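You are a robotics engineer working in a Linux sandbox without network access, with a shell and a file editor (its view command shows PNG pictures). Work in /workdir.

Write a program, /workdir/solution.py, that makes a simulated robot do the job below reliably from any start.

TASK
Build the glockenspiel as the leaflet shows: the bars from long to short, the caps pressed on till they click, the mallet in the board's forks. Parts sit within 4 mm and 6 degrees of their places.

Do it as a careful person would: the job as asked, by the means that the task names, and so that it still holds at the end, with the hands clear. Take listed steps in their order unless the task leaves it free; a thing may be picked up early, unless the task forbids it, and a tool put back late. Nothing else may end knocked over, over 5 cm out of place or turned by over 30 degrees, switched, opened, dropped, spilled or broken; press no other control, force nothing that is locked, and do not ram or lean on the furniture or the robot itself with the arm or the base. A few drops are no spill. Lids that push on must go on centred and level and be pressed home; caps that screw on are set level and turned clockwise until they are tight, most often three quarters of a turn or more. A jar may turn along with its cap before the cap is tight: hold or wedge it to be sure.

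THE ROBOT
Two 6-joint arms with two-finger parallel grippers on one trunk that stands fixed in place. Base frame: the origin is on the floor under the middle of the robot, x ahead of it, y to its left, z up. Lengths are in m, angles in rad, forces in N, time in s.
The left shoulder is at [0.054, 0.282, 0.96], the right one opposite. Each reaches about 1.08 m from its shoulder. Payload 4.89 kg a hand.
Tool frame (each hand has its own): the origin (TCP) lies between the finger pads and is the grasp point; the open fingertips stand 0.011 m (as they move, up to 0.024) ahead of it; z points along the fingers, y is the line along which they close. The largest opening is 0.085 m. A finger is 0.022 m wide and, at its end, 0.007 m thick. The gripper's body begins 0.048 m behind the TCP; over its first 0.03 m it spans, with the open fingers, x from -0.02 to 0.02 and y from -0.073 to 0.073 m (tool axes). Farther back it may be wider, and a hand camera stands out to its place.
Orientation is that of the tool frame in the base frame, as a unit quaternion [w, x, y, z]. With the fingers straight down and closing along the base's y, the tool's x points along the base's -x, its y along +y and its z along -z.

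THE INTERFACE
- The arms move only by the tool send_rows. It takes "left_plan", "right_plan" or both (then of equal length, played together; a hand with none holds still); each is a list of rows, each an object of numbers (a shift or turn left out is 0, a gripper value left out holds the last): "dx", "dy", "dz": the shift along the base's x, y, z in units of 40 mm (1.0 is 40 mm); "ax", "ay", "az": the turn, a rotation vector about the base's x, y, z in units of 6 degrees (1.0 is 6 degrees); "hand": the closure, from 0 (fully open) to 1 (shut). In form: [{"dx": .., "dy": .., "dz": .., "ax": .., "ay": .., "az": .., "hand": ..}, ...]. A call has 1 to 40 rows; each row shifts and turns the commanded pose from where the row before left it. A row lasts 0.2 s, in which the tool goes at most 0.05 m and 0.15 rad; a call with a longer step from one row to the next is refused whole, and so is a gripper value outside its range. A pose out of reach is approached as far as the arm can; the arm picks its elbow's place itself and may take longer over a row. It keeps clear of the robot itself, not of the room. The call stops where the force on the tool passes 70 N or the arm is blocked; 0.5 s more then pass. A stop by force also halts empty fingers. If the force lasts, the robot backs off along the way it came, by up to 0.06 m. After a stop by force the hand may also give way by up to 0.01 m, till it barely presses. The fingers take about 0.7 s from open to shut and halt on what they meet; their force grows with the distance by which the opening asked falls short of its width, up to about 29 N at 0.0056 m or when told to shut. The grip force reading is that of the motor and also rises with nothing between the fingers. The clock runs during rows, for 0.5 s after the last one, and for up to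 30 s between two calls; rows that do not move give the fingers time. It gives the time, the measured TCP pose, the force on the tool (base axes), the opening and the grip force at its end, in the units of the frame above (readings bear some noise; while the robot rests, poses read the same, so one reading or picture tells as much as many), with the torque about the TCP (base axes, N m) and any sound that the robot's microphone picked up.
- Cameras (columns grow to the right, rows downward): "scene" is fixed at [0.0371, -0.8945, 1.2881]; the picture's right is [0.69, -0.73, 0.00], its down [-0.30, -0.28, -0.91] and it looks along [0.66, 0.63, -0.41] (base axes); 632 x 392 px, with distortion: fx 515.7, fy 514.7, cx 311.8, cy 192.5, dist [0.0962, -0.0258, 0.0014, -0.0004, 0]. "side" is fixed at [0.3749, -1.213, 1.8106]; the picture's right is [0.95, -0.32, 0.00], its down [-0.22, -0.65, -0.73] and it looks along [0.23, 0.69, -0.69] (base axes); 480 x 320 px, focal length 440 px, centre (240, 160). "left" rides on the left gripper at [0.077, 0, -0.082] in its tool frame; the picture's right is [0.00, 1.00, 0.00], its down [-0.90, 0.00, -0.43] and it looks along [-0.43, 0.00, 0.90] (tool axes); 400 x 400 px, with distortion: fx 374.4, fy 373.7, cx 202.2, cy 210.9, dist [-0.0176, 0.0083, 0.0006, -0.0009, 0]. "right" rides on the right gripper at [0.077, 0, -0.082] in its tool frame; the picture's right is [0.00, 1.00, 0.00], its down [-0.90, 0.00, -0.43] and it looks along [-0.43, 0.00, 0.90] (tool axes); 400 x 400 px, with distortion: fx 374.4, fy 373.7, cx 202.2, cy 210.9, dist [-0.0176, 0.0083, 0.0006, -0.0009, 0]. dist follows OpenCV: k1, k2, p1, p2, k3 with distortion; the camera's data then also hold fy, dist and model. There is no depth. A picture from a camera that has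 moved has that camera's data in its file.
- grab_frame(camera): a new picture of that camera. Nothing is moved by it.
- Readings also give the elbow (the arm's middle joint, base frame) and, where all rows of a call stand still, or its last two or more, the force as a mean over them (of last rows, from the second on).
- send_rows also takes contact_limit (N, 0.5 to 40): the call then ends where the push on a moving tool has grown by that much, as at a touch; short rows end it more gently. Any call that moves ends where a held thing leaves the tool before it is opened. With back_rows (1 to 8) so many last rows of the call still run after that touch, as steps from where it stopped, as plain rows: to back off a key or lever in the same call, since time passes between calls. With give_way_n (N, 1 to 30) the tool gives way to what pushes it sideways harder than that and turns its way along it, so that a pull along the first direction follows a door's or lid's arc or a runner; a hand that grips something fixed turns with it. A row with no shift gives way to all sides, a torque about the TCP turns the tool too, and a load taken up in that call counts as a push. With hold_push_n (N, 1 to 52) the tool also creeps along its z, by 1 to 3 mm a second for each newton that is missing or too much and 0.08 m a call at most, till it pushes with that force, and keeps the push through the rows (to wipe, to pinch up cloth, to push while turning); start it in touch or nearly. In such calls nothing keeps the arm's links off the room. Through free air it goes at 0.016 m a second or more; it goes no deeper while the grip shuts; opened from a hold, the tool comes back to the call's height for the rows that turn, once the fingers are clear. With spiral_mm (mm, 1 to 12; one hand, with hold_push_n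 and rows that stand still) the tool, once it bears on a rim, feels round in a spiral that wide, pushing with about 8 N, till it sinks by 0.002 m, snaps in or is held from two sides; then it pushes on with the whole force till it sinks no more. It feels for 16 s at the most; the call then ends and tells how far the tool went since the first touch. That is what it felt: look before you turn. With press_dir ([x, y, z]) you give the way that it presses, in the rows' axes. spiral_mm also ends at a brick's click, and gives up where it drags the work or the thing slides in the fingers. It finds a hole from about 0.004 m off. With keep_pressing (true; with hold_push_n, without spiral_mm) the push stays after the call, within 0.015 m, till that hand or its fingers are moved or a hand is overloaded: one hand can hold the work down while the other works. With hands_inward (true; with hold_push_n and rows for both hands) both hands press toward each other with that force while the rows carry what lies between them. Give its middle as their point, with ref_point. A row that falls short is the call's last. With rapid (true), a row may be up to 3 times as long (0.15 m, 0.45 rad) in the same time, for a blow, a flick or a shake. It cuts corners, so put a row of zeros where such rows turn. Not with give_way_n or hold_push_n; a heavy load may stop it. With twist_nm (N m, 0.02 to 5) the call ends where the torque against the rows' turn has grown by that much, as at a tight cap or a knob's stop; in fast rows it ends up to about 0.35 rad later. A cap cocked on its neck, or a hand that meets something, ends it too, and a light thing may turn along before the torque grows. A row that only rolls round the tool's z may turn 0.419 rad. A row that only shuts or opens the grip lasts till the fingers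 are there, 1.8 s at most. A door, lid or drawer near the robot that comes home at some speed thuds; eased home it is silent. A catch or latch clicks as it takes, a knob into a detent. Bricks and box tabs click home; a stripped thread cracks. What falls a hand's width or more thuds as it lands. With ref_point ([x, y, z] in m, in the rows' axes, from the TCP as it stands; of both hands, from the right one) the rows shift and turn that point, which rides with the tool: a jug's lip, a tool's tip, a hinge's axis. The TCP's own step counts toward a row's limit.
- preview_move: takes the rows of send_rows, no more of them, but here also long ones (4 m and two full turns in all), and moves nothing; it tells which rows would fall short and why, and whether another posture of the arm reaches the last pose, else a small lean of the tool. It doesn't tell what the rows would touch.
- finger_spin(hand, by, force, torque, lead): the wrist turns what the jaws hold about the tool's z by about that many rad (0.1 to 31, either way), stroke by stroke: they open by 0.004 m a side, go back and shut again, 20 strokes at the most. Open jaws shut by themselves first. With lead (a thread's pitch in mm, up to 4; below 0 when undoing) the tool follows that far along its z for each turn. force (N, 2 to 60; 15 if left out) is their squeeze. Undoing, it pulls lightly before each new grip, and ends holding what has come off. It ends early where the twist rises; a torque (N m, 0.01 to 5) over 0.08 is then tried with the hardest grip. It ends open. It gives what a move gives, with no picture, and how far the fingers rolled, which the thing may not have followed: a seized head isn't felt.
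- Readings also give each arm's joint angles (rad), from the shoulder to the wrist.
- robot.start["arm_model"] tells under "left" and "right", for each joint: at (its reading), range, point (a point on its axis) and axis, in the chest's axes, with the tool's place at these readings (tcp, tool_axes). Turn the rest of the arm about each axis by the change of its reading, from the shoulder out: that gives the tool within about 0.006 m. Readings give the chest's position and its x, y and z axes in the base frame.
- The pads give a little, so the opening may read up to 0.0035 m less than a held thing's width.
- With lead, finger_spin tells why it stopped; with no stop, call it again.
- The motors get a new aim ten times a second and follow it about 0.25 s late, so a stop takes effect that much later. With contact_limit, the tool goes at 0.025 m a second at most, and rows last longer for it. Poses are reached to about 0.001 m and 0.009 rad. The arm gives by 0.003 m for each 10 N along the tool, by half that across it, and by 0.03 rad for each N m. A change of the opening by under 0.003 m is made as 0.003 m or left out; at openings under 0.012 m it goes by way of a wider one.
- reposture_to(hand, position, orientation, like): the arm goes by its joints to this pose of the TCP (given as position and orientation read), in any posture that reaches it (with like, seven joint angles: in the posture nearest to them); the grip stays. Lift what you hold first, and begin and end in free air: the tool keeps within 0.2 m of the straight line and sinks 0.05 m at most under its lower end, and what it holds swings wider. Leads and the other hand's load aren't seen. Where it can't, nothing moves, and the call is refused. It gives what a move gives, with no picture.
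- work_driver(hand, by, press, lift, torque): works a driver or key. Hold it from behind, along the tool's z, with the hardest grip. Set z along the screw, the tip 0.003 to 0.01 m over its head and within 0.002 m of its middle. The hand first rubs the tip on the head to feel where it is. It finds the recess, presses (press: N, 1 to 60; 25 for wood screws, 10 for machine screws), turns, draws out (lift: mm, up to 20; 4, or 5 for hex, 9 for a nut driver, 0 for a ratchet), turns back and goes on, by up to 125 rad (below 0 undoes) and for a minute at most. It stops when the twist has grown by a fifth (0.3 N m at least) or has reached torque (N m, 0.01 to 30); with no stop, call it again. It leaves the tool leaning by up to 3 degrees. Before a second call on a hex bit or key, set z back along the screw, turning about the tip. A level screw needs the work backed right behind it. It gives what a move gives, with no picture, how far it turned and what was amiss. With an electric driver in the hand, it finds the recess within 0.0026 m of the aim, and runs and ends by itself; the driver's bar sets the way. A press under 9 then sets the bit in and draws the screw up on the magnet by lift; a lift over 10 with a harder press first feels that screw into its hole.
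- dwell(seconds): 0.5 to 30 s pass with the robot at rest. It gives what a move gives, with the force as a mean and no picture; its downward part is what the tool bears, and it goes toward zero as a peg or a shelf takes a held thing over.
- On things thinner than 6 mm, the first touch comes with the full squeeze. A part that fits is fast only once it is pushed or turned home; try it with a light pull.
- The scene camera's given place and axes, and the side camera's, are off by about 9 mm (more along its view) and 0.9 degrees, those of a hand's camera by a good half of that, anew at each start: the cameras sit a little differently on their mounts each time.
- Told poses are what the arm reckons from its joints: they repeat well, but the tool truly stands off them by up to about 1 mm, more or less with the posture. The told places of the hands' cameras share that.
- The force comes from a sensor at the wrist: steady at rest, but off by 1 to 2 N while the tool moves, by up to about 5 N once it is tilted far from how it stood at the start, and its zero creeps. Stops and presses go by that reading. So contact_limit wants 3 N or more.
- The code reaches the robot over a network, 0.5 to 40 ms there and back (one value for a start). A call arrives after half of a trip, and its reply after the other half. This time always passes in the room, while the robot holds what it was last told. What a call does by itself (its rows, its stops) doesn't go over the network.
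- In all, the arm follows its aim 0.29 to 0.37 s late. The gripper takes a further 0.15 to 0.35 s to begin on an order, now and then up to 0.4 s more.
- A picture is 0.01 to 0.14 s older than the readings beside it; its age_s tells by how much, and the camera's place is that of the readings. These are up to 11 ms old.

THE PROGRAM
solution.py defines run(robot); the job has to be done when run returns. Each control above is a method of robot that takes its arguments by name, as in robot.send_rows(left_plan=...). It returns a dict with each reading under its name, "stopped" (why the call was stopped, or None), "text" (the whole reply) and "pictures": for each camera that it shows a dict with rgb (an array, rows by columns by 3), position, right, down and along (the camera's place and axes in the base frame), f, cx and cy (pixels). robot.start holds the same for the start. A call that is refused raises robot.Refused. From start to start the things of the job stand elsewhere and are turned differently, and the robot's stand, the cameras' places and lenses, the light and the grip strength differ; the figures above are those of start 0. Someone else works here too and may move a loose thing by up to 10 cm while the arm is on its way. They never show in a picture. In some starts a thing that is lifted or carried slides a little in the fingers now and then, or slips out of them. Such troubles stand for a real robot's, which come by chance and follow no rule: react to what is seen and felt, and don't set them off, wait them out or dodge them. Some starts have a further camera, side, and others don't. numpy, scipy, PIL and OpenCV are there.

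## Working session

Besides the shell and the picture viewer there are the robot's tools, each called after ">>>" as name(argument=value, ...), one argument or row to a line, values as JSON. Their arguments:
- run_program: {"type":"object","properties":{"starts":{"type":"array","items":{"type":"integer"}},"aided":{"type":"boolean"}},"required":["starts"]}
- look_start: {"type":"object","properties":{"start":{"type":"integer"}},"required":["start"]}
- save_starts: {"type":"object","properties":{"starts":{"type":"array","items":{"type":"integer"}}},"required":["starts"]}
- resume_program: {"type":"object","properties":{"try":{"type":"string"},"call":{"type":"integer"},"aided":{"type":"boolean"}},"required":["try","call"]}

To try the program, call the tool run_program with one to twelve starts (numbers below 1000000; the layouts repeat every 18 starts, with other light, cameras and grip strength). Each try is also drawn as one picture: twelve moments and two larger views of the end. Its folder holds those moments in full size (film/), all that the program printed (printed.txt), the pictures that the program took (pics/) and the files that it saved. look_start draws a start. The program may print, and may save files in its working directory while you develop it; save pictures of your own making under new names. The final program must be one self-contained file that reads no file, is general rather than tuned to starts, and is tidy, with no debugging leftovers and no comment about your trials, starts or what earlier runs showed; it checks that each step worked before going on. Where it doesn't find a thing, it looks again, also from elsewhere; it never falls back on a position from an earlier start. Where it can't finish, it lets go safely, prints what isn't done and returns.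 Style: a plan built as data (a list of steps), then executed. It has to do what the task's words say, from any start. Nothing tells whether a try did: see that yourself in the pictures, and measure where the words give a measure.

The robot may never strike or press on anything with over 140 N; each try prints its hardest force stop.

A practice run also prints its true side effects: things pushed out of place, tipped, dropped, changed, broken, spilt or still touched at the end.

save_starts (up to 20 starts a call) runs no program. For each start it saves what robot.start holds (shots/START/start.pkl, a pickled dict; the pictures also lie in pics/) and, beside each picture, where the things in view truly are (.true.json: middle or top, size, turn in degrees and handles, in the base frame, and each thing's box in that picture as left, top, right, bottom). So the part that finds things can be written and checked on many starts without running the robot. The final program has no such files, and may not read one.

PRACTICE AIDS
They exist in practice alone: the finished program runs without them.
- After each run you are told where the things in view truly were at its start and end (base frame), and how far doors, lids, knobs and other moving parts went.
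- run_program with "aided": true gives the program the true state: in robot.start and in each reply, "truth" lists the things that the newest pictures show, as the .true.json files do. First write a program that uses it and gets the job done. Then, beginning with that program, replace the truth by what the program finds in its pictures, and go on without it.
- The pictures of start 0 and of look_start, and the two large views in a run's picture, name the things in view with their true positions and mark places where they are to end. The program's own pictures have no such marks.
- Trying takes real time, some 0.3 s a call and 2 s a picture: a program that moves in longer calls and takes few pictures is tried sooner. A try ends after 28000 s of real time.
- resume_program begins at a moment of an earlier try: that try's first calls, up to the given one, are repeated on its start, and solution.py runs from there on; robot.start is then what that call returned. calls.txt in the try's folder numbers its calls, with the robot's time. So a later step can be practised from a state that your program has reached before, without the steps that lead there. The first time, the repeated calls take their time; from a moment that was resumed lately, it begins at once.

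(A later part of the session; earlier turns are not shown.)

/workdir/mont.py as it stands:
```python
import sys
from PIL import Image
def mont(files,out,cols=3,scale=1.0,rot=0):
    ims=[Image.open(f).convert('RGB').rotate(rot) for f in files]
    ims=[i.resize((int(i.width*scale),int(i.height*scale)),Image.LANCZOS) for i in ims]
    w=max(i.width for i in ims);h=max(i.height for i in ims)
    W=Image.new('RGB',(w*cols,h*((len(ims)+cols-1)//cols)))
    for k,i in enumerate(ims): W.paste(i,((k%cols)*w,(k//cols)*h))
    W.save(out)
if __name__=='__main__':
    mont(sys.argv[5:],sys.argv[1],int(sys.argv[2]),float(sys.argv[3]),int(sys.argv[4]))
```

>>> run_program(
  starts=[265,266,267,268,269,270,271,272,273,274,275,276],
  aided=false,
)

```text
start 265: the program ran to its end; ended at 809 s after 482 calls; force stops 0; side effects: none; picture: runs/065_start265/film.png
truly, at the start (base frame, m): glockenspiel board middle [0.788, 0.07, 0.735], turned -88.0 degrees; red felted rail middle [0.744, -0.156, 0.739], turned -11.0 degrees; green felted rail middle [0.756, -0.222, 0.736], turned 2.0 degrees; red bar middle [0.694, 0.382, 0.734], turned -92.0 degrees; orange bar middle [0.877, 0.342, 0.734], turned -76.0 degrees; yellow bar middle [0.69, 0.272, 0.734], turned -92.0 degrees; green bar middle [0.849, 0.449, 0.734], turned -76.0 degrees; teal bar middle [0.89, 0.289, 0.734], turned -76.0 degrees; blue bar middle [0.696, 0.437, 0.734], turned -92.0 degrees; purple bar middle [0.863, 0.396, 0.734], turned -76.0 degrees; pink bar middle [0.692, 0.327, 0.734], turned -92.0 degrees; mallet middle [0.61, 0.091, 0.741], turned -85.0 degrees; pin cap middle [0.675, -0.337, 0.726], turned 132.0 degrees; pin cap middle [0.881, -0.262, 0.726], turned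 97.0 degrees; pin cap middle [0.81, -0.269, 0.726], turned -25.0 degrees; pin cap middle [0.954, -0.037, 0.726], turned 163.0 degrees
truly, at the end (base frame, m): glockenspiel board middle [0.79, 0.07, 0.735], turned -88.0 degrees; red felted rail middle [0.846, 0.071, 0.748], turned -91.0 degrees; green felted rail middle [0.77, 0.07, 0.745], turned 95.0 degrees; red bar middle [0.804, 0.183, 0.753], turned -89.0 degrees; orange bar middle [0.805, 0.151, 0.753], turned -89.0 degrees; yellow bar middle [0.807, 0.119, 0.753], turned -89.0 degrees; green bar middle [0.808, 0.087, 0.753], turned -89.0 degrees; teal bar middle [0.809, 0.055, 0.753], turned -89.0 degrees; blue bar middle [0.81, 0.023, 0.753], turned -89.0 degrees; purple bar middle [0.81, -0.009, 0.753], turned -89.0 degrees; pink bar middle [0.811, -0.041, 0.753], turned -89.0 degrees; mallet middle [0.695, 0.067, 0.746], turned -88.0 degrees; pin cap middle [0.845, 0.055, 0.763], turned 180.0 degrees; pin cap middle [0.848, 0.151, 0.763], turned 156.0 degrees; pin cap middle [0.847, 0.119, 0.763], turned 38.0 degrees; pin cap middle [0.849, 0.183, 0.763], turned -178.0 degrees

start 266: the program ran to its end; ended at 787 s after 485 calls; force stops 0; side effects: none; picture: runs/065_start266/film.png
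truly, at the start (base frame, m): glockenspiel board middle [0.886, -0.045, 0.735], turned 85.0 degrees; red felted rail middle [0.843, -0.247, 0.739], turned 0.0 degrees; green felted rail middle [0.904, -0.294, 0.736], turned 3.0 degrees; red bar middle [0.765, 0.275, 0.734], turned -96.0 degrees; orange bar middle [0.971, 0.27, 0.734], turned -76.0 degrees; yellow bar middle [0.754, 0.165, 0.734], turned -96.0 degrees; green bar middle [0.945, 0.377, 0.734], turned -76.0 degrees; teal bar middle [0.983, 0.217, 0.734], turned -76.0 degrees; blue bar middle [0.771, 0.33, 0.734], turned -96.0 degrees; purple bar middle [0.958, 0.324, 0.734], turned -76.0 degrees; pink bar middle [0.76, 0.22, 0.734], turned -96.0 degrees; mallet middle [0.706, -0.037, 0.741], turned -89.0 degrees; pin cap middle [0.749, -0.463, 0.726], turned -164.0 degrees; pin cap middle [0.703, -0.387, 0.726], turned 53.0 degrees; pin cap middle [1.091, -0.394, 0.726], turned 91.0 degrees; pin cap middle [1.009, -0.446, 0.726], turned 72.0 degrees
truly, at the end (base frame, m): glockenspiel board middle [0.888, -0.045, 0.735], turned 85.0 degrees; red felted rail middle [0.833, -0.041, 0.748], turned 82.0 degrees; green felted rail middle [0.907, -0.047, 0.745], turned 89.0 degrees; red bar middle [0.861, -0.155, 0.753], turned -95.0 degrees; orange bar middle [0.862, -0.125, 0.753], turned -95.0 degrees; yellow bar middle [0.865, -0.092, 0.753], turned -95.0 degrees; green bar middle [0.868, -0.06, 0.753], turned -95.0 degrees; teal bar middle [0.87, -0.029, 0.753], turned -95.0 degrees; blue bar middle [0.873, 0.004, 0.753], turned -95.0 degrees; purple bar middle [0.876, 0.036, 0.753], turned -95.0 degrees; pink bar middle [0.879, 0.068, 0.753], turned -95.0 degrees; mallet middle [0.982, -0.053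, 0.746], turned 86.0 degrees; pin cap middle [0.835, -0.025, 0.763], turned -79.0 degrees; pin cap middle [0.831, -0.057, 0.763], turned 138.0 degrees; pin cap middle [0.84, 0.007, 0.763], turned 131.0 degrees; pin cap middle [0.844, 0.038, 0.763], turned 128.0 degrees

start 267: the program ran to its end; ended at 730 s after 466 calls; force stops 0; side effects: none; picture: runs/065_start267/film.png
truly, at the start (base frame, m): glockenspiel board middle [0.882, -0.096, 0.735], turned -105.0 degrees; red felted rail middle [0.805, -0.323, 0.739], turned -2.0 degrees; green felted rail middle [0.849, -0.373, 0.736], turned 2.0 degrees; red bar middle [0.73, 0.285, 0.734], turned -96.0 degrees; orange bar middle [0.908, 0.211, 0.734], turned -108.0 degrees; yellow bar middle [0.719, 0.175, 0.734], turned -96.0 degrees; green bar middle [0.943, 0.316, 0.734], turned -108.0 degrees; teal bar middle [0.891, 0.159, 0.734], turned -108.0 degrees; blue bar middle [0.735, 0.34, 0.734], turned -96.0 degrees; purple bar middle [0.926, 0.264, 0.734], turned -108.0 degrees; pink bar middle [0.725, 0.23, 0.734], turned -96.0 degrees; mallet middle [0.676, -0.18, 0.741], turned -98.0 degrees; pin cap middle [0.696, -0.417, 0.726], turned -54.0 degrees; pin cap middle [0.653, -0.375, 0.726], turned -25.0 degrees; pin cap middle [0.729, -0.471, 0.726], turned 100.0 degrees; pin cap middle [0.633, -0.318, 0.726], turned 139.0 degrees
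truly, at the end (base frame, m): glockenspiel board middle [0.883, -0.095, 0.735], turned -105.0 degrees; red felted rail middle [0.937, -0.109, 0.748], turned 72.0 degrees; green felted rail middle [0.864, -0.09, 0.745], turned 78.0 degrees; red bar middle [0.93, 0.009, 0.753], turned -104.0 degrees; orange bar middle [0.921, -0.022, 0.753], turned -105.0 degrees; yellow bar middle [0.913, -0.053, 0.753], turned -105.0 degrees; green bar middle [0.905, -0.083, 0.753], turned -105.0 degrees; teal bar middle [0.897, -0.115, 0.753], turned -105.0 degrees; blue bar middle [0.889, -0.145, 0.753], turned -105.0 degrees; purple bar middle [0.88, -0.176, 0.753], turned -105.0 degrees; pink bar middle [0.871, -0.207, 0.753], turned -105.0 degrees; mallet middle [0.791, -0.07, 0.746], turned -105.0 degrees; pin cap middle [0.921, -0.155, 0.763], turned -9.0 degrees; pin cap middle [0.911, -0.185, 0.763], turned 175.0 degrees; pin cap middle [0.952, -0.064, 0.763], turned -47.0 degrees; pin cap middle [0.932, -0.125, 0.763], turned -143.0 degrees

start 268: the program ran to its end; ended at 939 s after 600 calls; force stops 0; side effects: none; picture: runs/065_start268/film.png
truly, at the start (base frame, m): glockenspiel board middle [0.777, -0.079, 0.735], turned -91.0 degrees; red felted rail middle [0.766, -0.26, 0.739], turned 0.0 degrees; green felted rail middle [0.777, -0.297, 0.736], turned 0.0 degrees; red bar middle [0.666, 0.275, 0.734], turned -90.0 degrees; orange bar middle [0.869, 0.257, 0.734], turned -117.0 degrees; yellow bar middle [0.665, 0.165, 0.734], turned -90.0 degrees; green bar middle [0.918, 0.355, 0.734], turned -117.0 degrees; teal bar middle [0.844, 0.207, 0.734], turned -117.0 degrees; blue bar middle [0.667, 0.33, 0.734], turned -90.0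 degrees; purple bar middle [0.893, 0.306, 0.734], turned -117.0 degrees; pink bar middle [0.666, 0.22, 0.734], turned -90.0 degrees; mallet middle [0.609, -0.029, 0.741], turned -84.0 degrees; pin cap middle [0.786, -0.355, 0.726], turned -26.0 degrees; pin cap middle [0.983, -0.326, 0.726], turned -72.0 degrees; pin cap middle [0.953, -0.086, 0.726], turned 126.0 degrees; pin cap middle [0.731, -0.433, 0.726], turned 84.0 degrees
truly, at the end (base frame, m): glockenspiel board middle [0.778, -0.078, 0.735], turned -91.0 degrees; red felted rail middle [0.834, -0.079, 0.748], turned 86.0 degrees; green felted rail middle [0.758, -0.078, 0.745], turned 92.0 degrees; red bar middle [0.798, 0.033, 0.753], turned -91.0 degrees; orange bar middle [0.798, 0.002, 0.753], turned -91.0 degrees; yellow bar middle [0.797, -0.03, 0.753], turned -91.0 degrees; green bar middle [0.797, -0.062, 0.753], turned -91.0 degrees; teal bar middle [0.796, -0.094, 0.753], turned -90.0 degrees; blue bar middle [0.796, -0.126, 0.753], turned -91.0 degrees; purple bar middle [0.795, -0.158, 0.753], turned -91.0 degrees; pink bar middle [0.795, -0.19, 0.753], turned -91.0 degrees; mallet middle [0.683, -0.077, 0.746], turned -91.0 degrees; pin cap middle [0.838, -0.031, 0.763], turned 18.0 degrees; pin cap middle [0.836, -0.063, 0.763], turned -28.0 degrees; pin cap middle [0.843, 0.033, 0.763], turned 93.0 degrees; pin cap middle [0.828, -0.158, 0.763], turned 143.0 degrees
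Trying to calibrate the left camera: the left camera's views of the board don't agree.
Trying to fit the orange bar: it slipped out of the fingers.
Trying to fit the pink bar: it slipped out of the fingers.

start 269: the program ran to its end; ended at 967 s after 616 calls; force stops 0; side effects: none; picture: runs/065_start269/film.png
truly, at the start (base frame, m): glockenspiel board middle [0.66, 0.467, 0.735], turned -38.0 degrees; red felted rail middle [0.826, 0.32, 0.739], turned 47.0 degrees; green felted rail middle [0.831, 0.216, 0.736], turned 39.0 degrees; red bar middle [0.315, 0.622, 0.734], turned -46.0 degrees; orange bar middle [0.498, 0.721, 0.734], turned -51.0 degrees; yellow bar middle [0.391, 0.542, 0.734], turned -46.0 degrees; green bar middle [0.429, 0.807, 0.734], turned -51.0 degrees; teal bar middle [0.532, 0.678, 0.734], turned -51.0 degrees; blue bar middle [0.277, 0.661, 0.734], turned -46.0 degrees; purple bar middle [0.464, 0.764, 0.734], turned -51.0 degrees; pink bar middle [0.353, 0.582, 0.734], turned -46.0 degrees; mallet middle [0.524, 0.318, 0.741], turned -41.0 degrees; pin cap middle [0.718, 0.177, 0.726], turned -164.0 degrees; pin cap middle [0.676, 0.215, 0.726], turned 158.0 degrees; pin cap middle [0.943, 0.163, 0.726], turned -171.0 degrees; pin cap middle [0.83, 0.015, 0.726], turned 132.0 degrees
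truly, at the end (base frame, m): glockenspiel board middle [0.663, 0.466, 0.735], turned -38.0 degrees; red felted rail middle [0.698, 0.51, 0.748], turned -41.0 degrees; green felted rail middle [0.651, 0.451, 0.745], turned -35.0 degrees; red bar middle [0.586, 0.55, 0.753], turned -39.0 degrees; orange bar middle [0.611, 0.531, 0.753], turned -39.0 degrees; yellow bar middle [0.637, 0.511, 0.753], turned -39.0 degrees; green bar middle [0.662, 0.491, 0.753], turned -39.0 degrees; teal bar middle [0.686, 0.472, 0.753], turned -39.0 degrees; blue bar middle [0.712, 0.452, 0.753], turned -39.0 degrees; purple bar middle [0.737, 0.432, 0.753], turned -39.0 degrees; pink bar middle [0.763, 0.412, 0.753], turned -39.0 degrees; mallet middle [0.604, 0.392, 0.746], turned -38.0 degrees; pin cap middle [0.638, 0.563, 0.763], turned -171.0 degrees; pin cap middle [0.614, 0.584, 0.763], turned 169.0 degrees; pin cap middle [0.734, 0.478, 0.763], turned -180.0 degrees; pin cap middle [0.783, 0.436, 0.763], turned 125.0 degrees
Trying to fit the green rail: it slipped out of the fingers.

start 270: the program ran to its end; ended at 710 s after 444 calls; force stops 0; side effects: none; picture: runs/065_start270/film.png
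truly, at the start (base frame, m): glockenspiel board middle [0.827, -0.09, 0.735], turned -93.0 degrees; red felted rail middle [0.769, -0.329, 0.739], turned -178.0 degrees; green felted rail middle [0.881, -0.572, 0.736], turned -76.0 degrees; red bar middle [0.717, 0.245, 0.734], turned -98.0 degrees; orange bar middle [0.97, 0.206, 0.734], turned -90.0 degrees; yellow bar middle [0.701, 0.136, 0.734], turned -98.0 degrees; green bar middle [0.97, 0.316, 0.734], turned -90.0 degrees; teal bar middle [0.97, 0.151, 0.734], turned -90.0 degrees; blue bar middle [0.725, 0.299, 0.734], turned -98.0 degrees; purple bar middle [0.97, 0.261, 0.734], turned -90.0 degrees; pink bar middle [0.709, 0.19, 0.734], turned -98.0 degrees; mallet middle [0.662, -0.013, 0.741], turned -96.0 degrees; pin cap middle [0.677, -0.386, 0.726], turned -179.0 degrees; pin cap middle [0.758, -0.42, 0.726], turned -43.0 degrees; pin cap middle [0.813, -0.366, 0.726], turned -170.0 degrees; pin cap middle [0.723, -0.387, 0.726], turned 35.0 degrees
truly, at the end (base frame, m): glockenspiel board middle [0.828, -0.089, 0.735], turned -93.0 degrees; red felted rail middle [0.884, -0.093, 0.748], turned -97.0 degrees; green felted rail middle [0.809, -0.088, 0.745], turned 90.0 degrees; red bar middle [0.854, 0.021, 0.753], turned -93.0 degrees; orange bar middle [0.852, -0.009, 0.753], turned -94.0 degrees; yellow bar middle [0.85, -0.042, 0.753], turned -93.0 degrees; green bar middle [0.848, -0.073, 0.753], turned -94.0 degrees; teal bar middle [0.847, -0.106, 0.753], turned -94.0 degrees; blue bar middle [0.844, -0.137, 0.753], turned -94.0 degrees; purple bar middle [0.842, -0.17, 0.753], turned -93.0 degrees; pink bar middle [0.841, -0.202, 0.753], turned -93.0 degrees; mallet middle [0.734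, -0.084, 0.746], turned -93.0 degrees; pin cap middle [0.875, -0.172, 0.763], turned -117.0 degrees; pin cap middle [0.879, -0.14, 0.763], turned 13.0 degrees; pin cap middle [0.89, -0.045, 0.763], turned -128.0 degrees; pin cap middle [0.886, -0.077, 0.763], turned 91.0 degrees

start 271: the program ran to its end; ended at 745 s after 460 calls; force stops 0; side effects: none; picture: runs/065_start271/film.png
truly, at the start (base frame, m): glockenspiel board middle [0.801, 0.017, 0.735], turned -85.0 degrees; red felted rail middle [0.739, -0.225, 0.739], turned -3.0 degrees; green felted rail middle [0.845, -0.268, 0.736], turned 2.0 degrees; red bar middle [0.674, 0.379, 0.734], turned -101.0 degrees; orange bar middle [0.844, 0.321, 0.734], turned -118.0 degrees; yellow bar middle [0.654, 0.271, 0.734], turned -101.0 degrees; green bar middle [0.895, 0.418, 0.734], turned -118.0 degrees; teal bar middle [0.819, 0.272, 0.734], turned -118.0 degrees; blue bar middle [0.685, 0.433, 0.734], turned -101.0 degrees; purple bar middle [0.87, 0.369, 0.734], turned -118.0 degrees; pink bar middle [0.664, 0.325, 0.734], turned -101.0 degrees; mallet middle [0.623, 0.0, 0.741], turned -86.0 degrees; pin cap middle [0.79, -0.182, 0.726], turned 96.0 degrees; pin cap middle [0.777, -0.342, 0.726], turned -106.0 degrees; pin cap middle [0.96, -0.37, 0.726], turned 145.0 degrees; pin cap middle [0.821, -0.364, 0.726], turned 6.0 degrees
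truly, at the end (base frame, m): glockenspiel board middle [0.802, 0.017, 0.735], turned -85.0 degrees; red felted rail middle [0.858, 0.021, 0.748], turned 91.0 degrees; green felted rail middle [0.783, 0.015, 0.745], turned 98.0 degrees; red bar middle [0.812, 0.129, 0.753], turned -85.0 degrees; orange bar middle [0.814, 0.098, 0.753], turned -85.0 degrees; yellow bar middle [0.817, 0.066, 0.753], turned -85.0 degrees; green bar middle [0.82, 0.034, 0.753], turned -86.0 degrees; teal bar middle [0.822, 0.003, 0.753], turned -86.0 degrees; blue bar middle [0.825, -0.03, 0.753], turned -86.0 degrees; purple bar middle [0.827, -0.062, 0.753], turned -85.0 degrees; pink bar middle [0.83, -0.094, 0.753], turned -85.0 degrees; mallet middle [0.708, 0.008, 0.746], turned -86.0 degrees; pin cap middle [0.856, 0.133, 0.763], turned 130.0 degrees; pin cap middle [0.858, 0.037, 0.763], turned -56.0 degrees; pin cap middle [0.86, -0.059, 0.763], turned -165.0 degrees; pin cap middle [0.858, 0.005, 0.763], turned 57.0 degrees

start 272: the program ran to its end; ended at 865 s after 550 calls; force stops 0; side effects: none; picture: runs/065_start272/film.png
truly, at the start (base frame, m): glockenspiel board middle [0.83, -0.084, 0.735], turned -89.0 degrees; red felted rail middle [0.614, -0.215, 0.739], turned -90.0 degrees; green felted rail middle [0.898, -0.358, 0.736], turned -173.0 degrees; red bar middle [0.712, 0.246, 0.734], turned -85.0 degrees; orange bar middle [0.913, 0.195, 0.734], turned -98.0 degrees; yellow bar middle [0.721, 0.136, 0.734], turned -85.0 degrees; green bar middle [0.928, 0.304, 0.734], turned -98.0 degrees; teal bar middle [0.905, 0.14, 0.734], turned -98.0 degrees; blue bar middle [0.708, 0.301, 0.734], turned -85.0 degrees; purple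 bar middle [0.92, 0.249, 0.734], turned -98.0 degrees; pink bar middle [0.716, 0.191, 0.734], turned -85.0 degrees; mallet middle [0.666, -0.065, 0.741], turned -89.0 degrees; pin cap middle [0.889, -0.482, 0.726], turned 106.0 degrees; pin cap middle [0.768, -0.456, 0.726], turned -71.0 degrees; pin cap middle [0.726, -0.472, 0.726], turned 75.0 degrees; pin cap middle [0.82, -0.27, 0.726], turned 24.0 degrees
truly, at the end (base frame, m): glockenspiel board middle [0.832, -0.083, 0.735], turned -89.0 degrees; red felted rail middle [0.888, -0.082, 0.748], turned -92.0 degrees; green felted rail middle [0.812, -0.084, 0.745], turned -85.0 degrees; red bar middle [0.848, 0.029, 0.753], turned -88.0 degrees; orange bar middle [0.849, -0.003, 0.753], turned -89.0 degrees; yellow bar middle [0.85, -0.034, 0.753], turned -88.0 degrees; green bar middle [0.85, -0.067, 0.753], turned -88.0 degrees; teal bar middle [0.851, -0.099, 0.753], turned -89.0 degrees; blue bar middle [0.852, -0.131, 0.753], turned -88.0 degrees; purple bar middle [0.853, -0.163, 0.753], turned -89.0 degrees; pink bar middle [0.853, -0.194, 0.753], turned -88.0 degrees; mallet middle [0.737, -0.086, 0.746], turned -89.0 degrees; pin cap middle [0.886, -0.13, 0.763], turned 157.0 degrees; pin cap middle [0.887, -0.098, 0.763], turned -9.0 degrees; pin cap middle [0.885, -0.162, 0.763], turned 108.0 degrees; pin cap middle [0.89, -0.034, 0.763], turned 56.0 degrees
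Trying to fit the blue bar's cap: it slipped out of the fingers.

start 273: the program ran to its end; ended at 799 s after 470 calls; force stops 0; side effects: none; picture: runs/065_start273/film.png
truly, at the start (base frame, m): glockenspiel board middle [0.876, 0.009, 0.735], turned -96.0 degrees; red felted rail middle [0.829, -0.195, 0.739], turned -2.0 degrees; green felted rail middle [0.829, -0.28, 0.736], turned -3.0 degrees; red bar middle [0.722, 0.372, 0.734], turned -91.0 degrees; orange bar middle [0.936, 0.301, 0.734], turned -82.0 degrees; yellow bar middle [0.721, 0.262, 0.734], turned -91.0 degrees; green bar middle [0.92, 0.409, 0.734], turned -82.0 degrees; teal bar middle [0.944, 0.246, 0.734], turned -82.0 degrees; blue bar middle [0.723, 0.427, 0.734], turned -91.0 degrees; purple bar middle [0.928, 0.355, 0.734], turned -82.0 degrees; pink bar middle [0.722, 0.317, 0.734], turned -91.0 degrees; mallet middle [0.641, -0.063, 0.741], turned -92.0 degrees; pin cap middle [0.826, -0.364, 0.726], turned -106.0 degrees; pin cap middle [0.68, -0.343, 0.726], turned -58.0 degrees; pin cap middle [0.632, -0.232, 0.726], turned 86.0 degrees; pin cap middle [0.717, -0.36, 0.726], turned 79.0 degrees
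truly, at the end (base frame, m): glockenspiel board middle [0.877, 0.01, 0.735], turned -96.0 degrees; red felted rail middle [0.933, 0.005, 0.748], turned 81.0 degrees; green felted rail middle [0.857, 0.012, 0.745], turned 88.0 degrees; red bar middle [0.907, 0.12, 0.753], turned -96.0 degrees; orange bar middle [0.903, 0.088, 0.753], turned -96.0 degrees; yellow bar middle [0.9, 0.056, 0.753], turned -96.0 degrees; green bar middle [0.897, 0.024, 0.753], turned -96.0 degrees; teal bar middle [0.894, -0.008, 0.753], turned -95.0 degrees; blue bar middle [0.891, -0.039, 0.753], turned -96.0 degrees; purple bar middle [0.888, -0.071, 0.753], turned -95.0 degrees; pink bar middle [0.885, -0.103, 0.753], turned -95.0 degrees; mallet middle [0.783, 0.019, 0.746], turned -96.0 degrees; pin cap middle [0.936, 0.021, 0.763], turned -51.0 degrees; pin cap middle [0.921, -0.074, 0.763], turned -3.0 degrees; pin cap middle [0.941, 0.052, 0.763], turned 81.0 degrees; pin cap middle [0.926, -0.043, 0.763], turned 104.0 degrees

start 274: the program ran to its end; ended at 747 s after 467 calls; force stops 0; side effects: none; picture: runs/065_start274/film.png
truly, at the start (base frame, m): glockenspiel board middle [0.856, -0.088, 0.735], turned 90.0 degrees; red felted rail middle [0.821, -0.284, 0.739], turned 2.0 degrees; green felted rail middle [0.965, -0.393, 0.736], turned -1.0 degrees; red bar middle [0.732, 0.267, 0.734], turned -90.0 degrees; orange bar middle [0.924, 0.18, 0.734], turned -109.0 degrees; yellow bar middle [0.731, 0.157, 0.734], turned -90.0 degrees; green bar middle [0.96, 0.284, 0.734], turned -109.0 degrees; teal bar middle [0.906, 0.128, 0.734], turned -109.0 degrees; blue bar middle [0.732, 0.322, 0.734], turned -90.0 degrees; purple bar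 middle [0.942, 0.232, 0.734], turned -109.0 degrees; pink bar middle [0.731, 0.212, 0.734], turned -90.0 degrees; mallet middle [0.679, -0.019, 0.741], turned -74.0 degrees; pin cap middle [0.668, -0.334, 0.726], turned -75.0 degrees; pin cap middle [0.789, -0.383, 0.726], turned -106.0 degrees; pin cap middle [0.832, -0.428, 0.726], turned 32.0 degrees; pin cap middle [0.694, -0.187, 0.726], turned -60.0 degrees
truly, at the end (base frame, m): glockenspiel board middle [0.857, -0.087, 0.735], turned 90.0 degrees; red felted rail middle [0.803, -0.087, 0.748], turned 87.0 degrees; green felted rail middle [0.876, -0.088, 0.745], turned 94.0 degrees; red bar middle [0.84, -0.2, 0.753], turned -90.0 degrees; orange bar middle [0.839, -0.167, 0.753], turned -90.0 degrees; yellow bar middle [0.839, -0.135, 0.753], turned -90.0 degrees; green bar middle [0.839, -0.104, 0.753], turned -90.0 degrees; teal bar middle [0.839, -0.073, 0.753], turned -91.0 degrees; blue bar middle [0.839, -0.039, 0.753], turned -91.0 degrees; purple bar middle [0.838, -0.007, 0.753], turned -90.0 degrees; pink bar middle [0.838, 0.025, 0.753], turned -90.0 degrees; mallet middle [0.952, -0.087, 0.746], turned 90.0 degrees; pin cap middle [0.798, -0.167, 0.763], turned -30.0 degrees; pin cap middle [0.802, -0.103, 0.763], turned -60.0 degrees; pin cap middle [0.803, -0.071, 0.763], turned 122.0 degrees; pin cap middle [0.797, -0.199, 0.763], turned -45.0 degrees

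start 275: the program ran to its end; ended at 692 s after 453 calls; force stops 0; side effects: none; picture: runs/065_start275/film.png
truly, at the start (base frame, m): glockenspiel board middle [0.79, -0.095, 0.735], turned -96.0 degrees; red felted rail middle [0.743, -0.314, 0.739], turned 0.0 degrees; green felted rail middle [0.728, -0.385, 0.736], turned 0.0 degrees; red bar middle [0.66, 0.23, 0.734], turned -88.0 degrees; orange bar middle [0.91, 0.205, 0.734], turned -123.0 degrees; yellow bar middle [0.664, 0.121, 0.734], turned -88.0 degrees; green bar middle [0.969, 0.297, 0.734], turned -123.0 degrees; teal bar middle [0.88, 0.159, 0.734], turned -123.0 degrees; blue bar middle [0.658, 0.285, 0.734], turned -88.0 degrees; purple bar middle [0.939, 0.251, 0.734], turned -123.0 degrees; pink bar middle [0.662, 0.175, 0.734], turned -88.0 degrees; mallet middle [0.608, -0.099, 0.741], turned -99.0 degrees; pin cap middle [0.567, -0.325, 0.726], turned -17.0 degrees; pin cap middle [0.92, -0.48, 0.726], turned 178.0 degrees; pin cap middle [0.94, -0.301, 0.726], turned 146.0 degrees; pin cap middle [0.779, -0.484, 0.726], turned 89.0 degrees
truly, at the end (base frame, m): glockenspiel board middle [0.792, -0.095, 0.735], turned -96.0 degrees; red felted rail middle [0.848, -0.1, 0.748], turned 81.0 degrees; green felted rail middle [0.773, -0.092, 0.745], turned 88.0 degrees; red bar middle [0.823, 0.016, 0.753], turned -96.0 degrees; orange bar middle [0.819, -0.017, 0.753], turned -96.0 degrees; yellow bar middle [0.815, -0.048, 0.753], turned -96.0 degrees; green bar middle [0.813, -0.08, 0.753], turned -96.0 degrees; teal bar middle [0.809, -0.112, 0.753], turned -96.0 degrees; blue bar middle [0.806, -0.144, 0.753], turned -96.0 degrees; purple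 bar middle [0.802, -0.176, 0.753], turned -96.0 degrees; pink bar middle [0.799, -0.207, 0.753], turned -96.0 degrees; mallet middle [0.698, -0.085, 0.746], turned -96.0 degrees; pin cap middle [0.85, -0.084, 0.763], turned 22.0 degrees; pin cap middle [0.845, -0.116, 0.763], turned -128.0 degrees; pin cap middle [0.861, -0.021, 0.763], turned -145.0 degrees; pin cap middle [0.84, -0.147, 0.763], turned 144.0 degrees

start 276: the program ran to its end; ended at 769 s after 466 calls; force stops 0; side effects: none; picture: runs/065_start276/film.png
truly, at the start (base frame, m): glockenspiel board middle [0.79, 0.06, 0.735], turned -92.0 degrees; red felted rail middle [0.727, -0.158, 0.739], turned 0.0 degrees; green felted rail middle [0.872, -0.389, 0.736], turned 166.0 degrees; red bar middle [0.646, 0.395, 0.734], turned -89.0 degrees; orange bar middle [0.825, 0.354, 0.734], turned -88.0 degrees; yellow bar middle [0.649, 0.285, 0.734], turned -89.0 degrees; green bar middle [0.821, 0.464, 0.734], turned -88.0 degrees; teal bar middle [0.827, 0.299, 0.734], turned -88.0 degrees; blue bar middle [0.645, 0.45, 0.734], turned -89.0 degrees; purple bar middle [0.823, 0.409, 0.734], turned -88.0 degrees; pink bar middle [0.648, 0.34, 0.734], turned -89.0 degrees; mallet middle [0.6, 0.061, 0.741], turned -92.0 degrees; pin cap middle [1.002, -0.291, 0.726], turned 132.0 degrees; pin cap middle [0.698, -0.327, 0.726], turned 36.0 degrees; pin cap middle [0.645, -0.238, 0.726], turned 114.0 degrees; pin cap middle [0.935, -0.177, 0.726], turned -14.0 degrees
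truly, at the end (base frame, m): glockenspiel board middle [0.791, 0.059, 0.735], turned -92.0 degrees; red felted rail middle [0.847, 0.056, 0.748], turned -96.0 degrees; green felted rail middle [0.772, 0.061, 0.745], turned -89.0 degrees; red bar middle [0.815, 0.171, 0.753], turned -93.0 degrees; orange bar middle [0.813, 0.138, 0.753], turned -93.0 degrees; yellow bar middle [0.811, 0.107, 0.753], turned -93.0 degrees; green bar middle [0.81, 0.074, 0.753], turned -93.0 degrees; teal bar middle [0.809, 0.042, 0.753], turned -93.0 degrees; blue bar middle [0.808, 0.011, 0.753], turned -93.0 degrees; purple bar middle [0.807, -0.02, 0.753], turned -93.0 degrees; pink bar middle [0.805, -0.053, 0.753], turned -93.0 degrees; mallet middle [0.697, 0.063, 0.746], turned -92.0 degrees; pin cap middle [0.839, -0.023, 0.763], turned -170.0 degrees; pin cap middle [0.836, -0.055, 0.763], turned 79.0 degrees; pin cap middle [0.842, 0.009, 0.763], turned -174.0 degrees; pin cap middle [0.852, 0.104, 0.763], turned 28.0 degrees
```

```bash
cd /workdir && cp solution.py solution_065.py && cat endviews.py && ls runs/065_start265 && python3 endviews.py 065
```

```text
import sys,glob,cv2,numpy as np
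ims=[]
for d in sorted(glob.glob('runs/%s_start*'%sys.argv[1])):
    p=sorted(glob.glob(d+'/pics/*.png'),key=lambda f:int(f.split('/')[-1].split('_')[0]))
    im=cv2.resize(cv2.imread(p[-2]),(330,330),interpolation=cv2.INTER_AREA)
    cv2.putText(im,d.split('start')[1],(5,20),0,0.7,(0,255,255),2); ims.append(im)
while len(ims)%4: ims.append(np.zeros_like(ims[0]))
cv2.imwrite('v/a.png',np.vstack([np.hstack(ims[i:i+4]) for i in range(0,len(ims),4)]))
calls.txt
film
film.png
pics
printed.txt
solution.py
```

View /workdir/v/a.png

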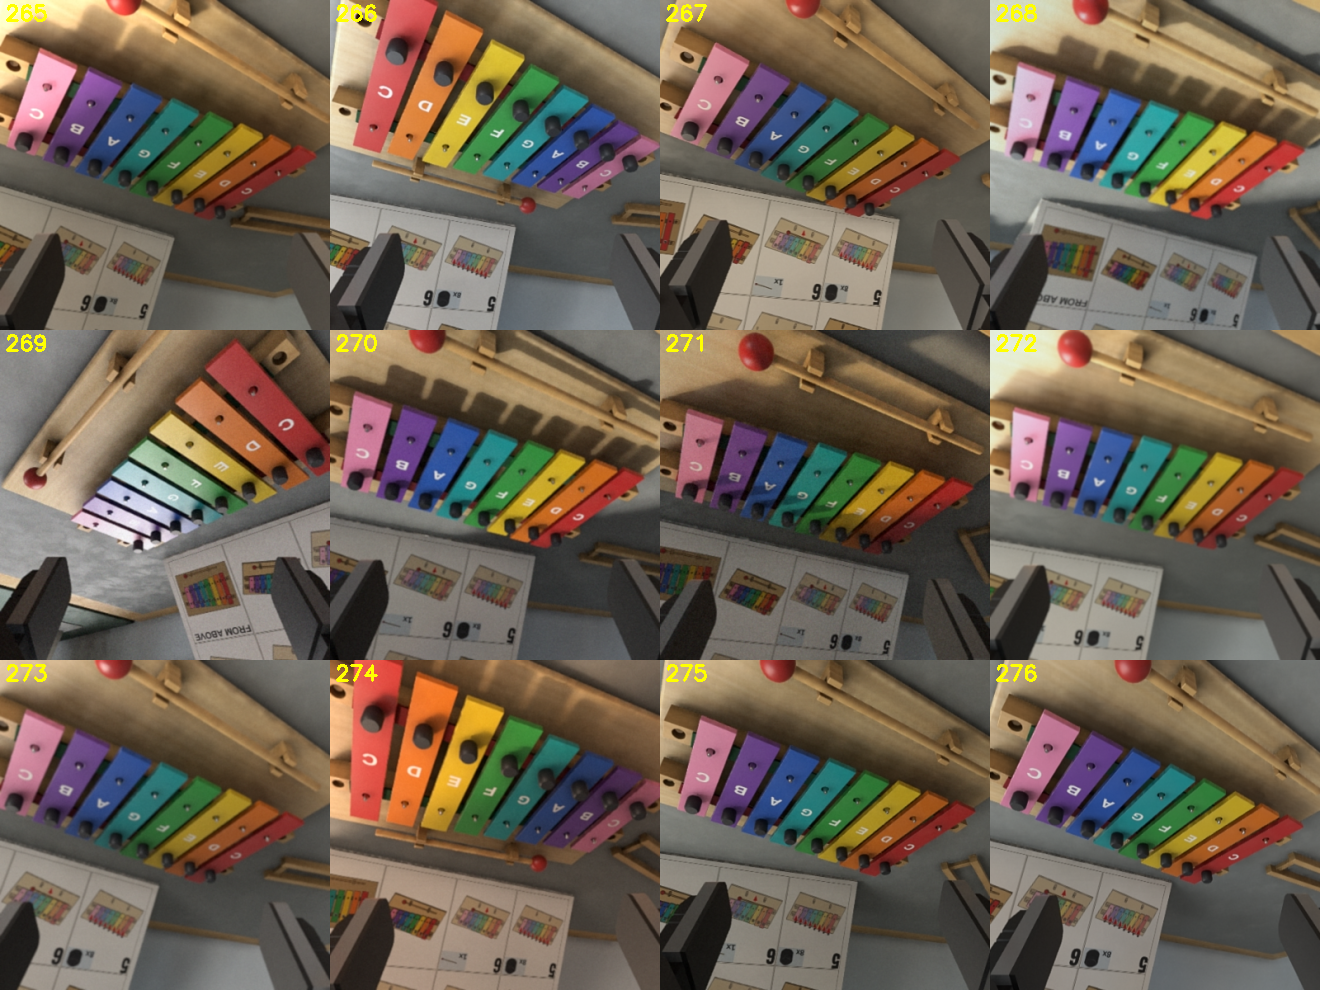

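```bash
cd /workdir && grep -n "def calibrate" -A32 src/g_bench.py; head -40 runs/065_start268/calls.txt | cut -c1-150; ls runs/065_start268/pics | grep png | head -24 | tr '\n' ' '
```

```text
193:    def calibrate(self, arm):
194-        """Learn the camera's mounting and the table's height from views of the bare board and of the fingers."""
195-        views = self.tour(arm, BOARD_LOOKS, self.board.pose[:3, 3])
196-        if len(views) < 3:
197-            return
198-        arm.camera.gains = grey_balance([view.picture for view in views])
199-        guess = (spot(self.board.patches[0], views, self.board.pose[:3, 3], 0.35, most=1) or [self.board.pose])[0]
200-        fit = Fit(self.board.outline, guess, slack((10, 10, 20), (0.05, 0.05, 3)), views)
201-        solve([fit], (20, 14, 10, 6, 4), arm.camera)
202-        pads = [Fit([Pads(arm.opening)], view.told @ inverse(arm.mount), FIXED_SLACK, [View(view.picture, arm.camera)])
203-                for view in views]
204-        solve([fit, *pads], (12, 8, 5, 3, 2, 2), arm.camera)
205-        if not fit.good(0.8, 600):
206-            arm.camera.offset = np.eye(4)
207-            raise Trouble(f"the {arm.side} camera's views of the board don't agree")
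208-        self.board.pose, arm.table = forks_ahead(fit.pose, views), fit.pose[2, 3]
209-
210-    def find_leaflet(self):
211-        """Look for the leaflet behind the board, and again at its middle unless all its width has shown."""
212-        aim, points = apply(self.facing(self.board.pose[:3, 3]), (0.27, 0, 0.1)), np.zeros((0, 3))
213-        near, far = self.arms_by_nearness()
214-        for arm in (near, near, far):
215-            pair = self.tour(arm, LEAFLET_LOOKS, aim)
216-            if len(pair) == 2:
217-                points = np.vstack([points, standing_points(*pair)])
218-            self.leaflet = leaflet_room(points, arm.table)
219-            for frame, box in self.leaflet:
220-                if np.ptp(box[0]) > LEAFLET_WIDTH:
221-                    return
222-                aim = frame[:3, 3]
223-
224-    def take_stock(self):
225-        """Look over the whole table, and find the instrument and all loose parts anew."""
1 2.5 s send_rows
2 4.9 s send_rows
3 4.9 s grab_frame
4 7.2 s send_rows
5 7.3 s grab_frame
6 10.3 s send_rows
7 10.3 s grab_frame
8 14.2 s send_rows
9 14.2 s grab_frame
10 18.0 s send_rows
11 21.3 s send_rows
12 21.3 s grab_frame
13 24.7 s send_rows
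14 26.0 s send_rows
15 30.0 s send_rows
16 30.0 s grab_frame
17 32.5 s send_rows
18 32.5 s grab_frame
19 35.0 s send_rows
20 35.0 s grab_frame
21 37.9 s send_rows
22 37.9 s grab_frame
23 40.4 s send_rows
24 40.4 s grab_frame
25 42.6 s send_rows
26 42.6 s grab_frame
27 45.1 s send_rows
28 45.1 s grab_frame
29 47.6 s send_rows
30 47.6 s grab_frame
31 50.5 s send_rows
32 50.5 s grab_frame
33 53.0 s send_rows
34 53.0 s grab_frame
35 57.6 s send_rows
36 61.0 s send_rows
37 61.0 s grab_frame
38 63.5 s send_rows
39 63.5 s grab_frame
40 66.0 s send_rows
000_left.png 000_right.png 000_scene.png 000_side.png 003_scene.png 005_left.png 008_left.png 010_left.png 014_right.png 020_left.png 022_left.png 024_left.png 027_left.png 029_left.png 031_left.png 034_left.png 036_left.png 039_left.png 041_left.png 045_right.png 048_right.png 050_right.png 053_right.png 055_right.png 
```

```bash
cd /workdir && python3 mont.py v/a.png 5 0.7 0 runs/065_start268/pics/{020,022,024,027,029,031,034,036,039,041}_left.png; grep -n "def find_board" -A26 src/g_bench.py; grep -n "^def spot" -A45 src/d_finding.py; cat runs/065_start268/pics/020_left.json | head -c 700; cat dev.py | head -50
```

```text
180:    def find_board(self):
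181-        self.park_all()
182-        for place in self.board_guesses():
183-            for view in self.tour(self.nearer_arm(place), BOARD_LOOKS[:1], place):
184-                view.camera.gains = grey_balance([view.picture])
185-                for guess in spot(self.board.patches[0], [view], np.r_[place[:2], self.table], 0.4):
186-                    fit = measure(self.board.outline, guess, slack((10, 10, 20), (1, 1, 3)), [view], WIDE)
187-                    if fit.good(0.72, 280):
188-                        self.board.pose = level(fit.pose[:3, 3], yaw_of(fit.pose))
189-                        self.park_all()
190-                        return
191-        raise Trouble("the board is nowhere to be seen")
192-
193-    def calibrate(self, arm):
194-        """Learn the camera's mounting and the table's height from views of the bare board and of the fingers."""
195-        views = self.tour(arm, BOARD_LOOKS, self.board.pose[:3, 3])
196-        if len(views) < 3:
197-            return
198-        arm.camera.gains = grey_balance([view.picture for view in views])
199-        guess = (spot(self.board.patches[0], views, self.board.pose[:3, 3], 0.35, most=1) or [self.board.pose])[0]
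200-        fit = Fit(self.board.outline, guess, slack((10, 10, 20), (0.05, 0.05, 3)), views)
201-        solve([fit], (20, 14, 10, 6, 4), arm.camera)
202-        pads = [Fit([Pads(arm.opening)], view.told @ inverse(arm.mount), FIXED_SLACK, [View(view.picture, arm.camera)])
203-                for view in views]
204-        solve([fit, *pads], (12, 8, 5, 3, 2, 2), arm.camera)
205-        if not fit.good(0.8, 600):
206-            arm.camera.offset = np.eye(4)
32:def spot(patch, views, centre, reach, most=3, least=None):
33-    """The poses round `centre`, at its height, at which the patch shows best in the views."""
34-    cell = np.clip(reach / 230, 1.5 * MM, 3 * MM) if patch.width < 0.1 else 4 * MM
35-    grid, image = top_view(views, patch.colour, centre + patch.height * UP, reach, cell)
36-    best, best_yaw = np.full(image.shape, -1, np.float32), np.zeros(image.shape)
37-    for yaw in np.arange(0, np.pi, 4 * DEG) if patch.length > patch.width else [0.0]:
38-        score = cv2.filter2D(image, -1, stencil(patch, yaw, cell), borderType=cv2.BORDER_CONSTANT)
39-        best_yaw[score > best] = yaw
40-        best = np.maximum(best, score)
41-    poses = []
42-    while len(poses) < most and best.max() > (least or patch.least):
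43-        peak = np.unravel_index(best.argmax(), best.shape)
44-        poses.append(level(grid[peak] - patch.height * UP, best_yaw[peak]))
45-        best[apart(grid, grid[peak]) < max(patch.width, patch.length / 4)] = -1
46-    return poses
47-
48-
49-def match(outline, frame, views, barred):
50-    """Score (0 to 1) and pose for that level shift of a cap's outline which lays it best on edges of any kind.
51-
52-    The views may disagree by a millimetre or two. The `barred` shifts lead to other caps.
53-    """
54-    ticks = np.arange(-14, 14.1, 0.5) * MM
55-    shifts = np.stack([*np.meshgrid(ticks, ticks), np.zeros((len(ticks),) * 2)], -1)
56-    total, count = np.zeros(shifts.shape[:2], np.float32), 0
57-    for view in views:
58-        score = np.zeros_like(total)
59-        eye = apply(inverse(frame), view.eye)
60-        for points, directions, _, _ in (edge for shape in outline for edge in shape.edges(eye)):
61-            if len(points):
62-                places = apply(frame, points)
63-                pixels = view.project(places + shifts.reshape(-1, 1, 3))
64-                along = unit(view.project(apply(frame, points + 1e-4 * directions)) - view.project(places))
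65-                by_x, by_y = (sample(image, pixels) for image in view.gradient)
66-                across, lengthwise = (np.linalg.norm(by_x * x[:, None] + by_y * y[:, None], axis=2)
67-                                      for x, y in ((along[:, 1], -along[:, 0]), along.T))
68-                score += ramp(across - 1.5 * lengthwise, 0, 0.08).sum(1).reshape(score.shape)
69-                count += len(points)
70-        total += cv2.blur(cv2.dilate(score, cv2.getStructuringElement(cv2.MORPH_ELLIPSE, (9, 9))), (3, 3))
71-    for shift in barred:
72-        total[apart(shifts, shift) < CAPS_APART] = 0
73-    return total.max() / max(count, 45), shifted(frame, shifts[total >= 0.99 * total.max()].mean(0))
74-
75-
76-def showing(views, place, most=3):
77-    """The nearest of the views that have this place in their picture, or nearly; all from one camera."""
{"position": [0.6463, 0.0135, 1.1383], "right": [0.5667, 0.8239, 0.0], "down": [0.7419, -0.5102, 0.4351], "along": [0.3585, -0.2465, -0.9004], "f": 374.4, "cx": 202.2, "cy": 210.9, "fy": 373.7, "dist": [-0.0176, 0.0083, 0.0006, -0.0009, 0], "model": "radial", "age_s": 0.051}import zlib,glob,pickle,json,os,sys
import numpy as np,cv2
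exec(compile(''.join(open(f).read() for f in sorted(glob.glob('/workdir/src/*.py'))),'joined','exec'))
MOUNT=np.eye(4); MOUNT[:3,:3]=Rotation.from_matrix(np.array([[0,1,0],[-0.903,0,-0.43],[-0.43,0,0.903]]).T).as_matrix(); MOUNT[:3,3]=[0.077,0,-0.082]
def mkview(d,cam,w=0.085): return View(d,cam).behind([(told_pose(d)@inverse(MOUNT),b) for b in finger_boxes(w)])
def draw(view,items,sc=3,mask=False,reach=2,crop=None):
    im=cv2.resize(np.ascontiguousarray(view.picture['rgb']),None,fx=sc,fy=sc,interpolation=cv2.INTER_CUBIC)
    f=lambda p:tuple(int(round(x)) for x in np.clip((p+0.5)*sc-0.5,-5000,5000))
    fr=view.free
    if mask:
        cs,_=cv2.findContours(cv2.resize((fr<0.5).astype(np.uint8),None,fx=sc,fy=sc,interpolation=cv2.INTER_NEAREST),cv2.RETR_LIST,cv2.CHAIN_APPROX_SIMPLE); cv2.drawContours(im,cs,-1,(0,255,255),1)
    for ol,fp in items:
        eye=apply(inverse(fp),view.eye)
        for s in ol:
            for P,T,N,c in s.edges(eye):
                for a,b in zip(view.project(apply(fp,P-T*0.0005)),view.project(apply(fp,P+T*0.0005))): cv2.line(im,f(a),f(b),(0,255,0),1)
        if reach:
            for p in sight(view,ol,fp,reach).pixels: cv2.circle(im,f(p),1,(255,0,255),-1)
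    if crop is not None:
        x0,y0,x1,y1=[int(c*sc) for c in crop]; im=im[y0:y1,x0:x1]
    return im
def save(ims,cols,out='/workdir/v/a.png'):
    h=max(i.shape[0] for i in ims);w=max(i.shape[1] for i in ims)
    W=np.zeros((h*((len(ims)+cols-1)//cols),w*cols,3),np.uint8)
    for k,i in enumerate(ims): W[(k//cols)*h:(k//cols)*h+i.shape[0],(k%cols)*w:(k%cols)*w+i.shape[1]]=i
    cv2.imwrite(out,W[...,::-1])
def fmt(T): return '(%.1f %.1f %.1f | yaw %.2f tilt %.2f)'%(*(T[:3,3]*1000),np.degrees(yaw_of(T)),np.degrees(tilt_of(T)))
def fd(d): return '(%.2f %.2f %.2f | %.2f %.2f %.2f)'%(*(d[:3]*1000),*np.degrees(d[3:]))

def deser(o): return [globals()[n](**{k:(deser(v) if k=='outline' else list(zip(*v)) if k=='hiders' else v) for k,v in d.items()}) for n,d in o]
class Run:
    def __init__(s,name):
        s.dir=sorted(glob.glob('/workdir/runs/%s*'%name))[0]; s.start,s.rec=pickle.load(open(s.dir+'/rec.pkl','rb'))
        s.fits=pickle.load(open(s.dir+'/fits.pkl','rb')) if os.path.exists(s.dir+'/fits.pkl') else []
        ps=sorted([f for f in glob.glob(s.dir+'/pics/*.png') if not os.path.basename(f).startswith('000_')],key=lambda f:int(os.path.basename(f).split('_')[0]))
        gs=[i+1 for i,c in enumerate(s.rec) if c[2]['pictures']]; s.png=dict(zip(gs,ps[-len(gs):]))
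    def reply(s,n):
        r=dict(s.rec[n-1][2]); r['pictures']={c:dict(p,rgb=cv2.imread(s.png[n])[...,::-1].copy()) for c,p in r['pictures'].items()}; return r
    def pic(s,n): return list(s.reply(n)['pictures'].values())[0]
    def fit(s,n,who=None,k=-1):
        d=[f for f in s.fits if f['n']==n and (who is None or f['who']==who)][k]; return s.mk(d)
    def mk(s,d,ol=True):
        vs=[]
        for c,off,g,fr in d['views']:
            v=View(s.pic(c),Camera(off,g)); v.free=np.unpackbits(np.frombuffer(zlib.decompress(fr),np.uint8))[:v.free.size].reshape(v.free.shape).astype(np.float32); vs.append(v)
        f=Fit(deser(d['outline']) if ol else None,d['guess'],d['slack'],vs,None,d['pose'],d['count'],d['count'],d['count']/max(d['sup'],1e-3))
        f.kids=[(deser(o),p) for o,p in d.get('kids',[])]; return f
class Fake:
    Refused=KeyError
    def __init__(s,run): s.run=run; s.n=0; s.start=run.start
```

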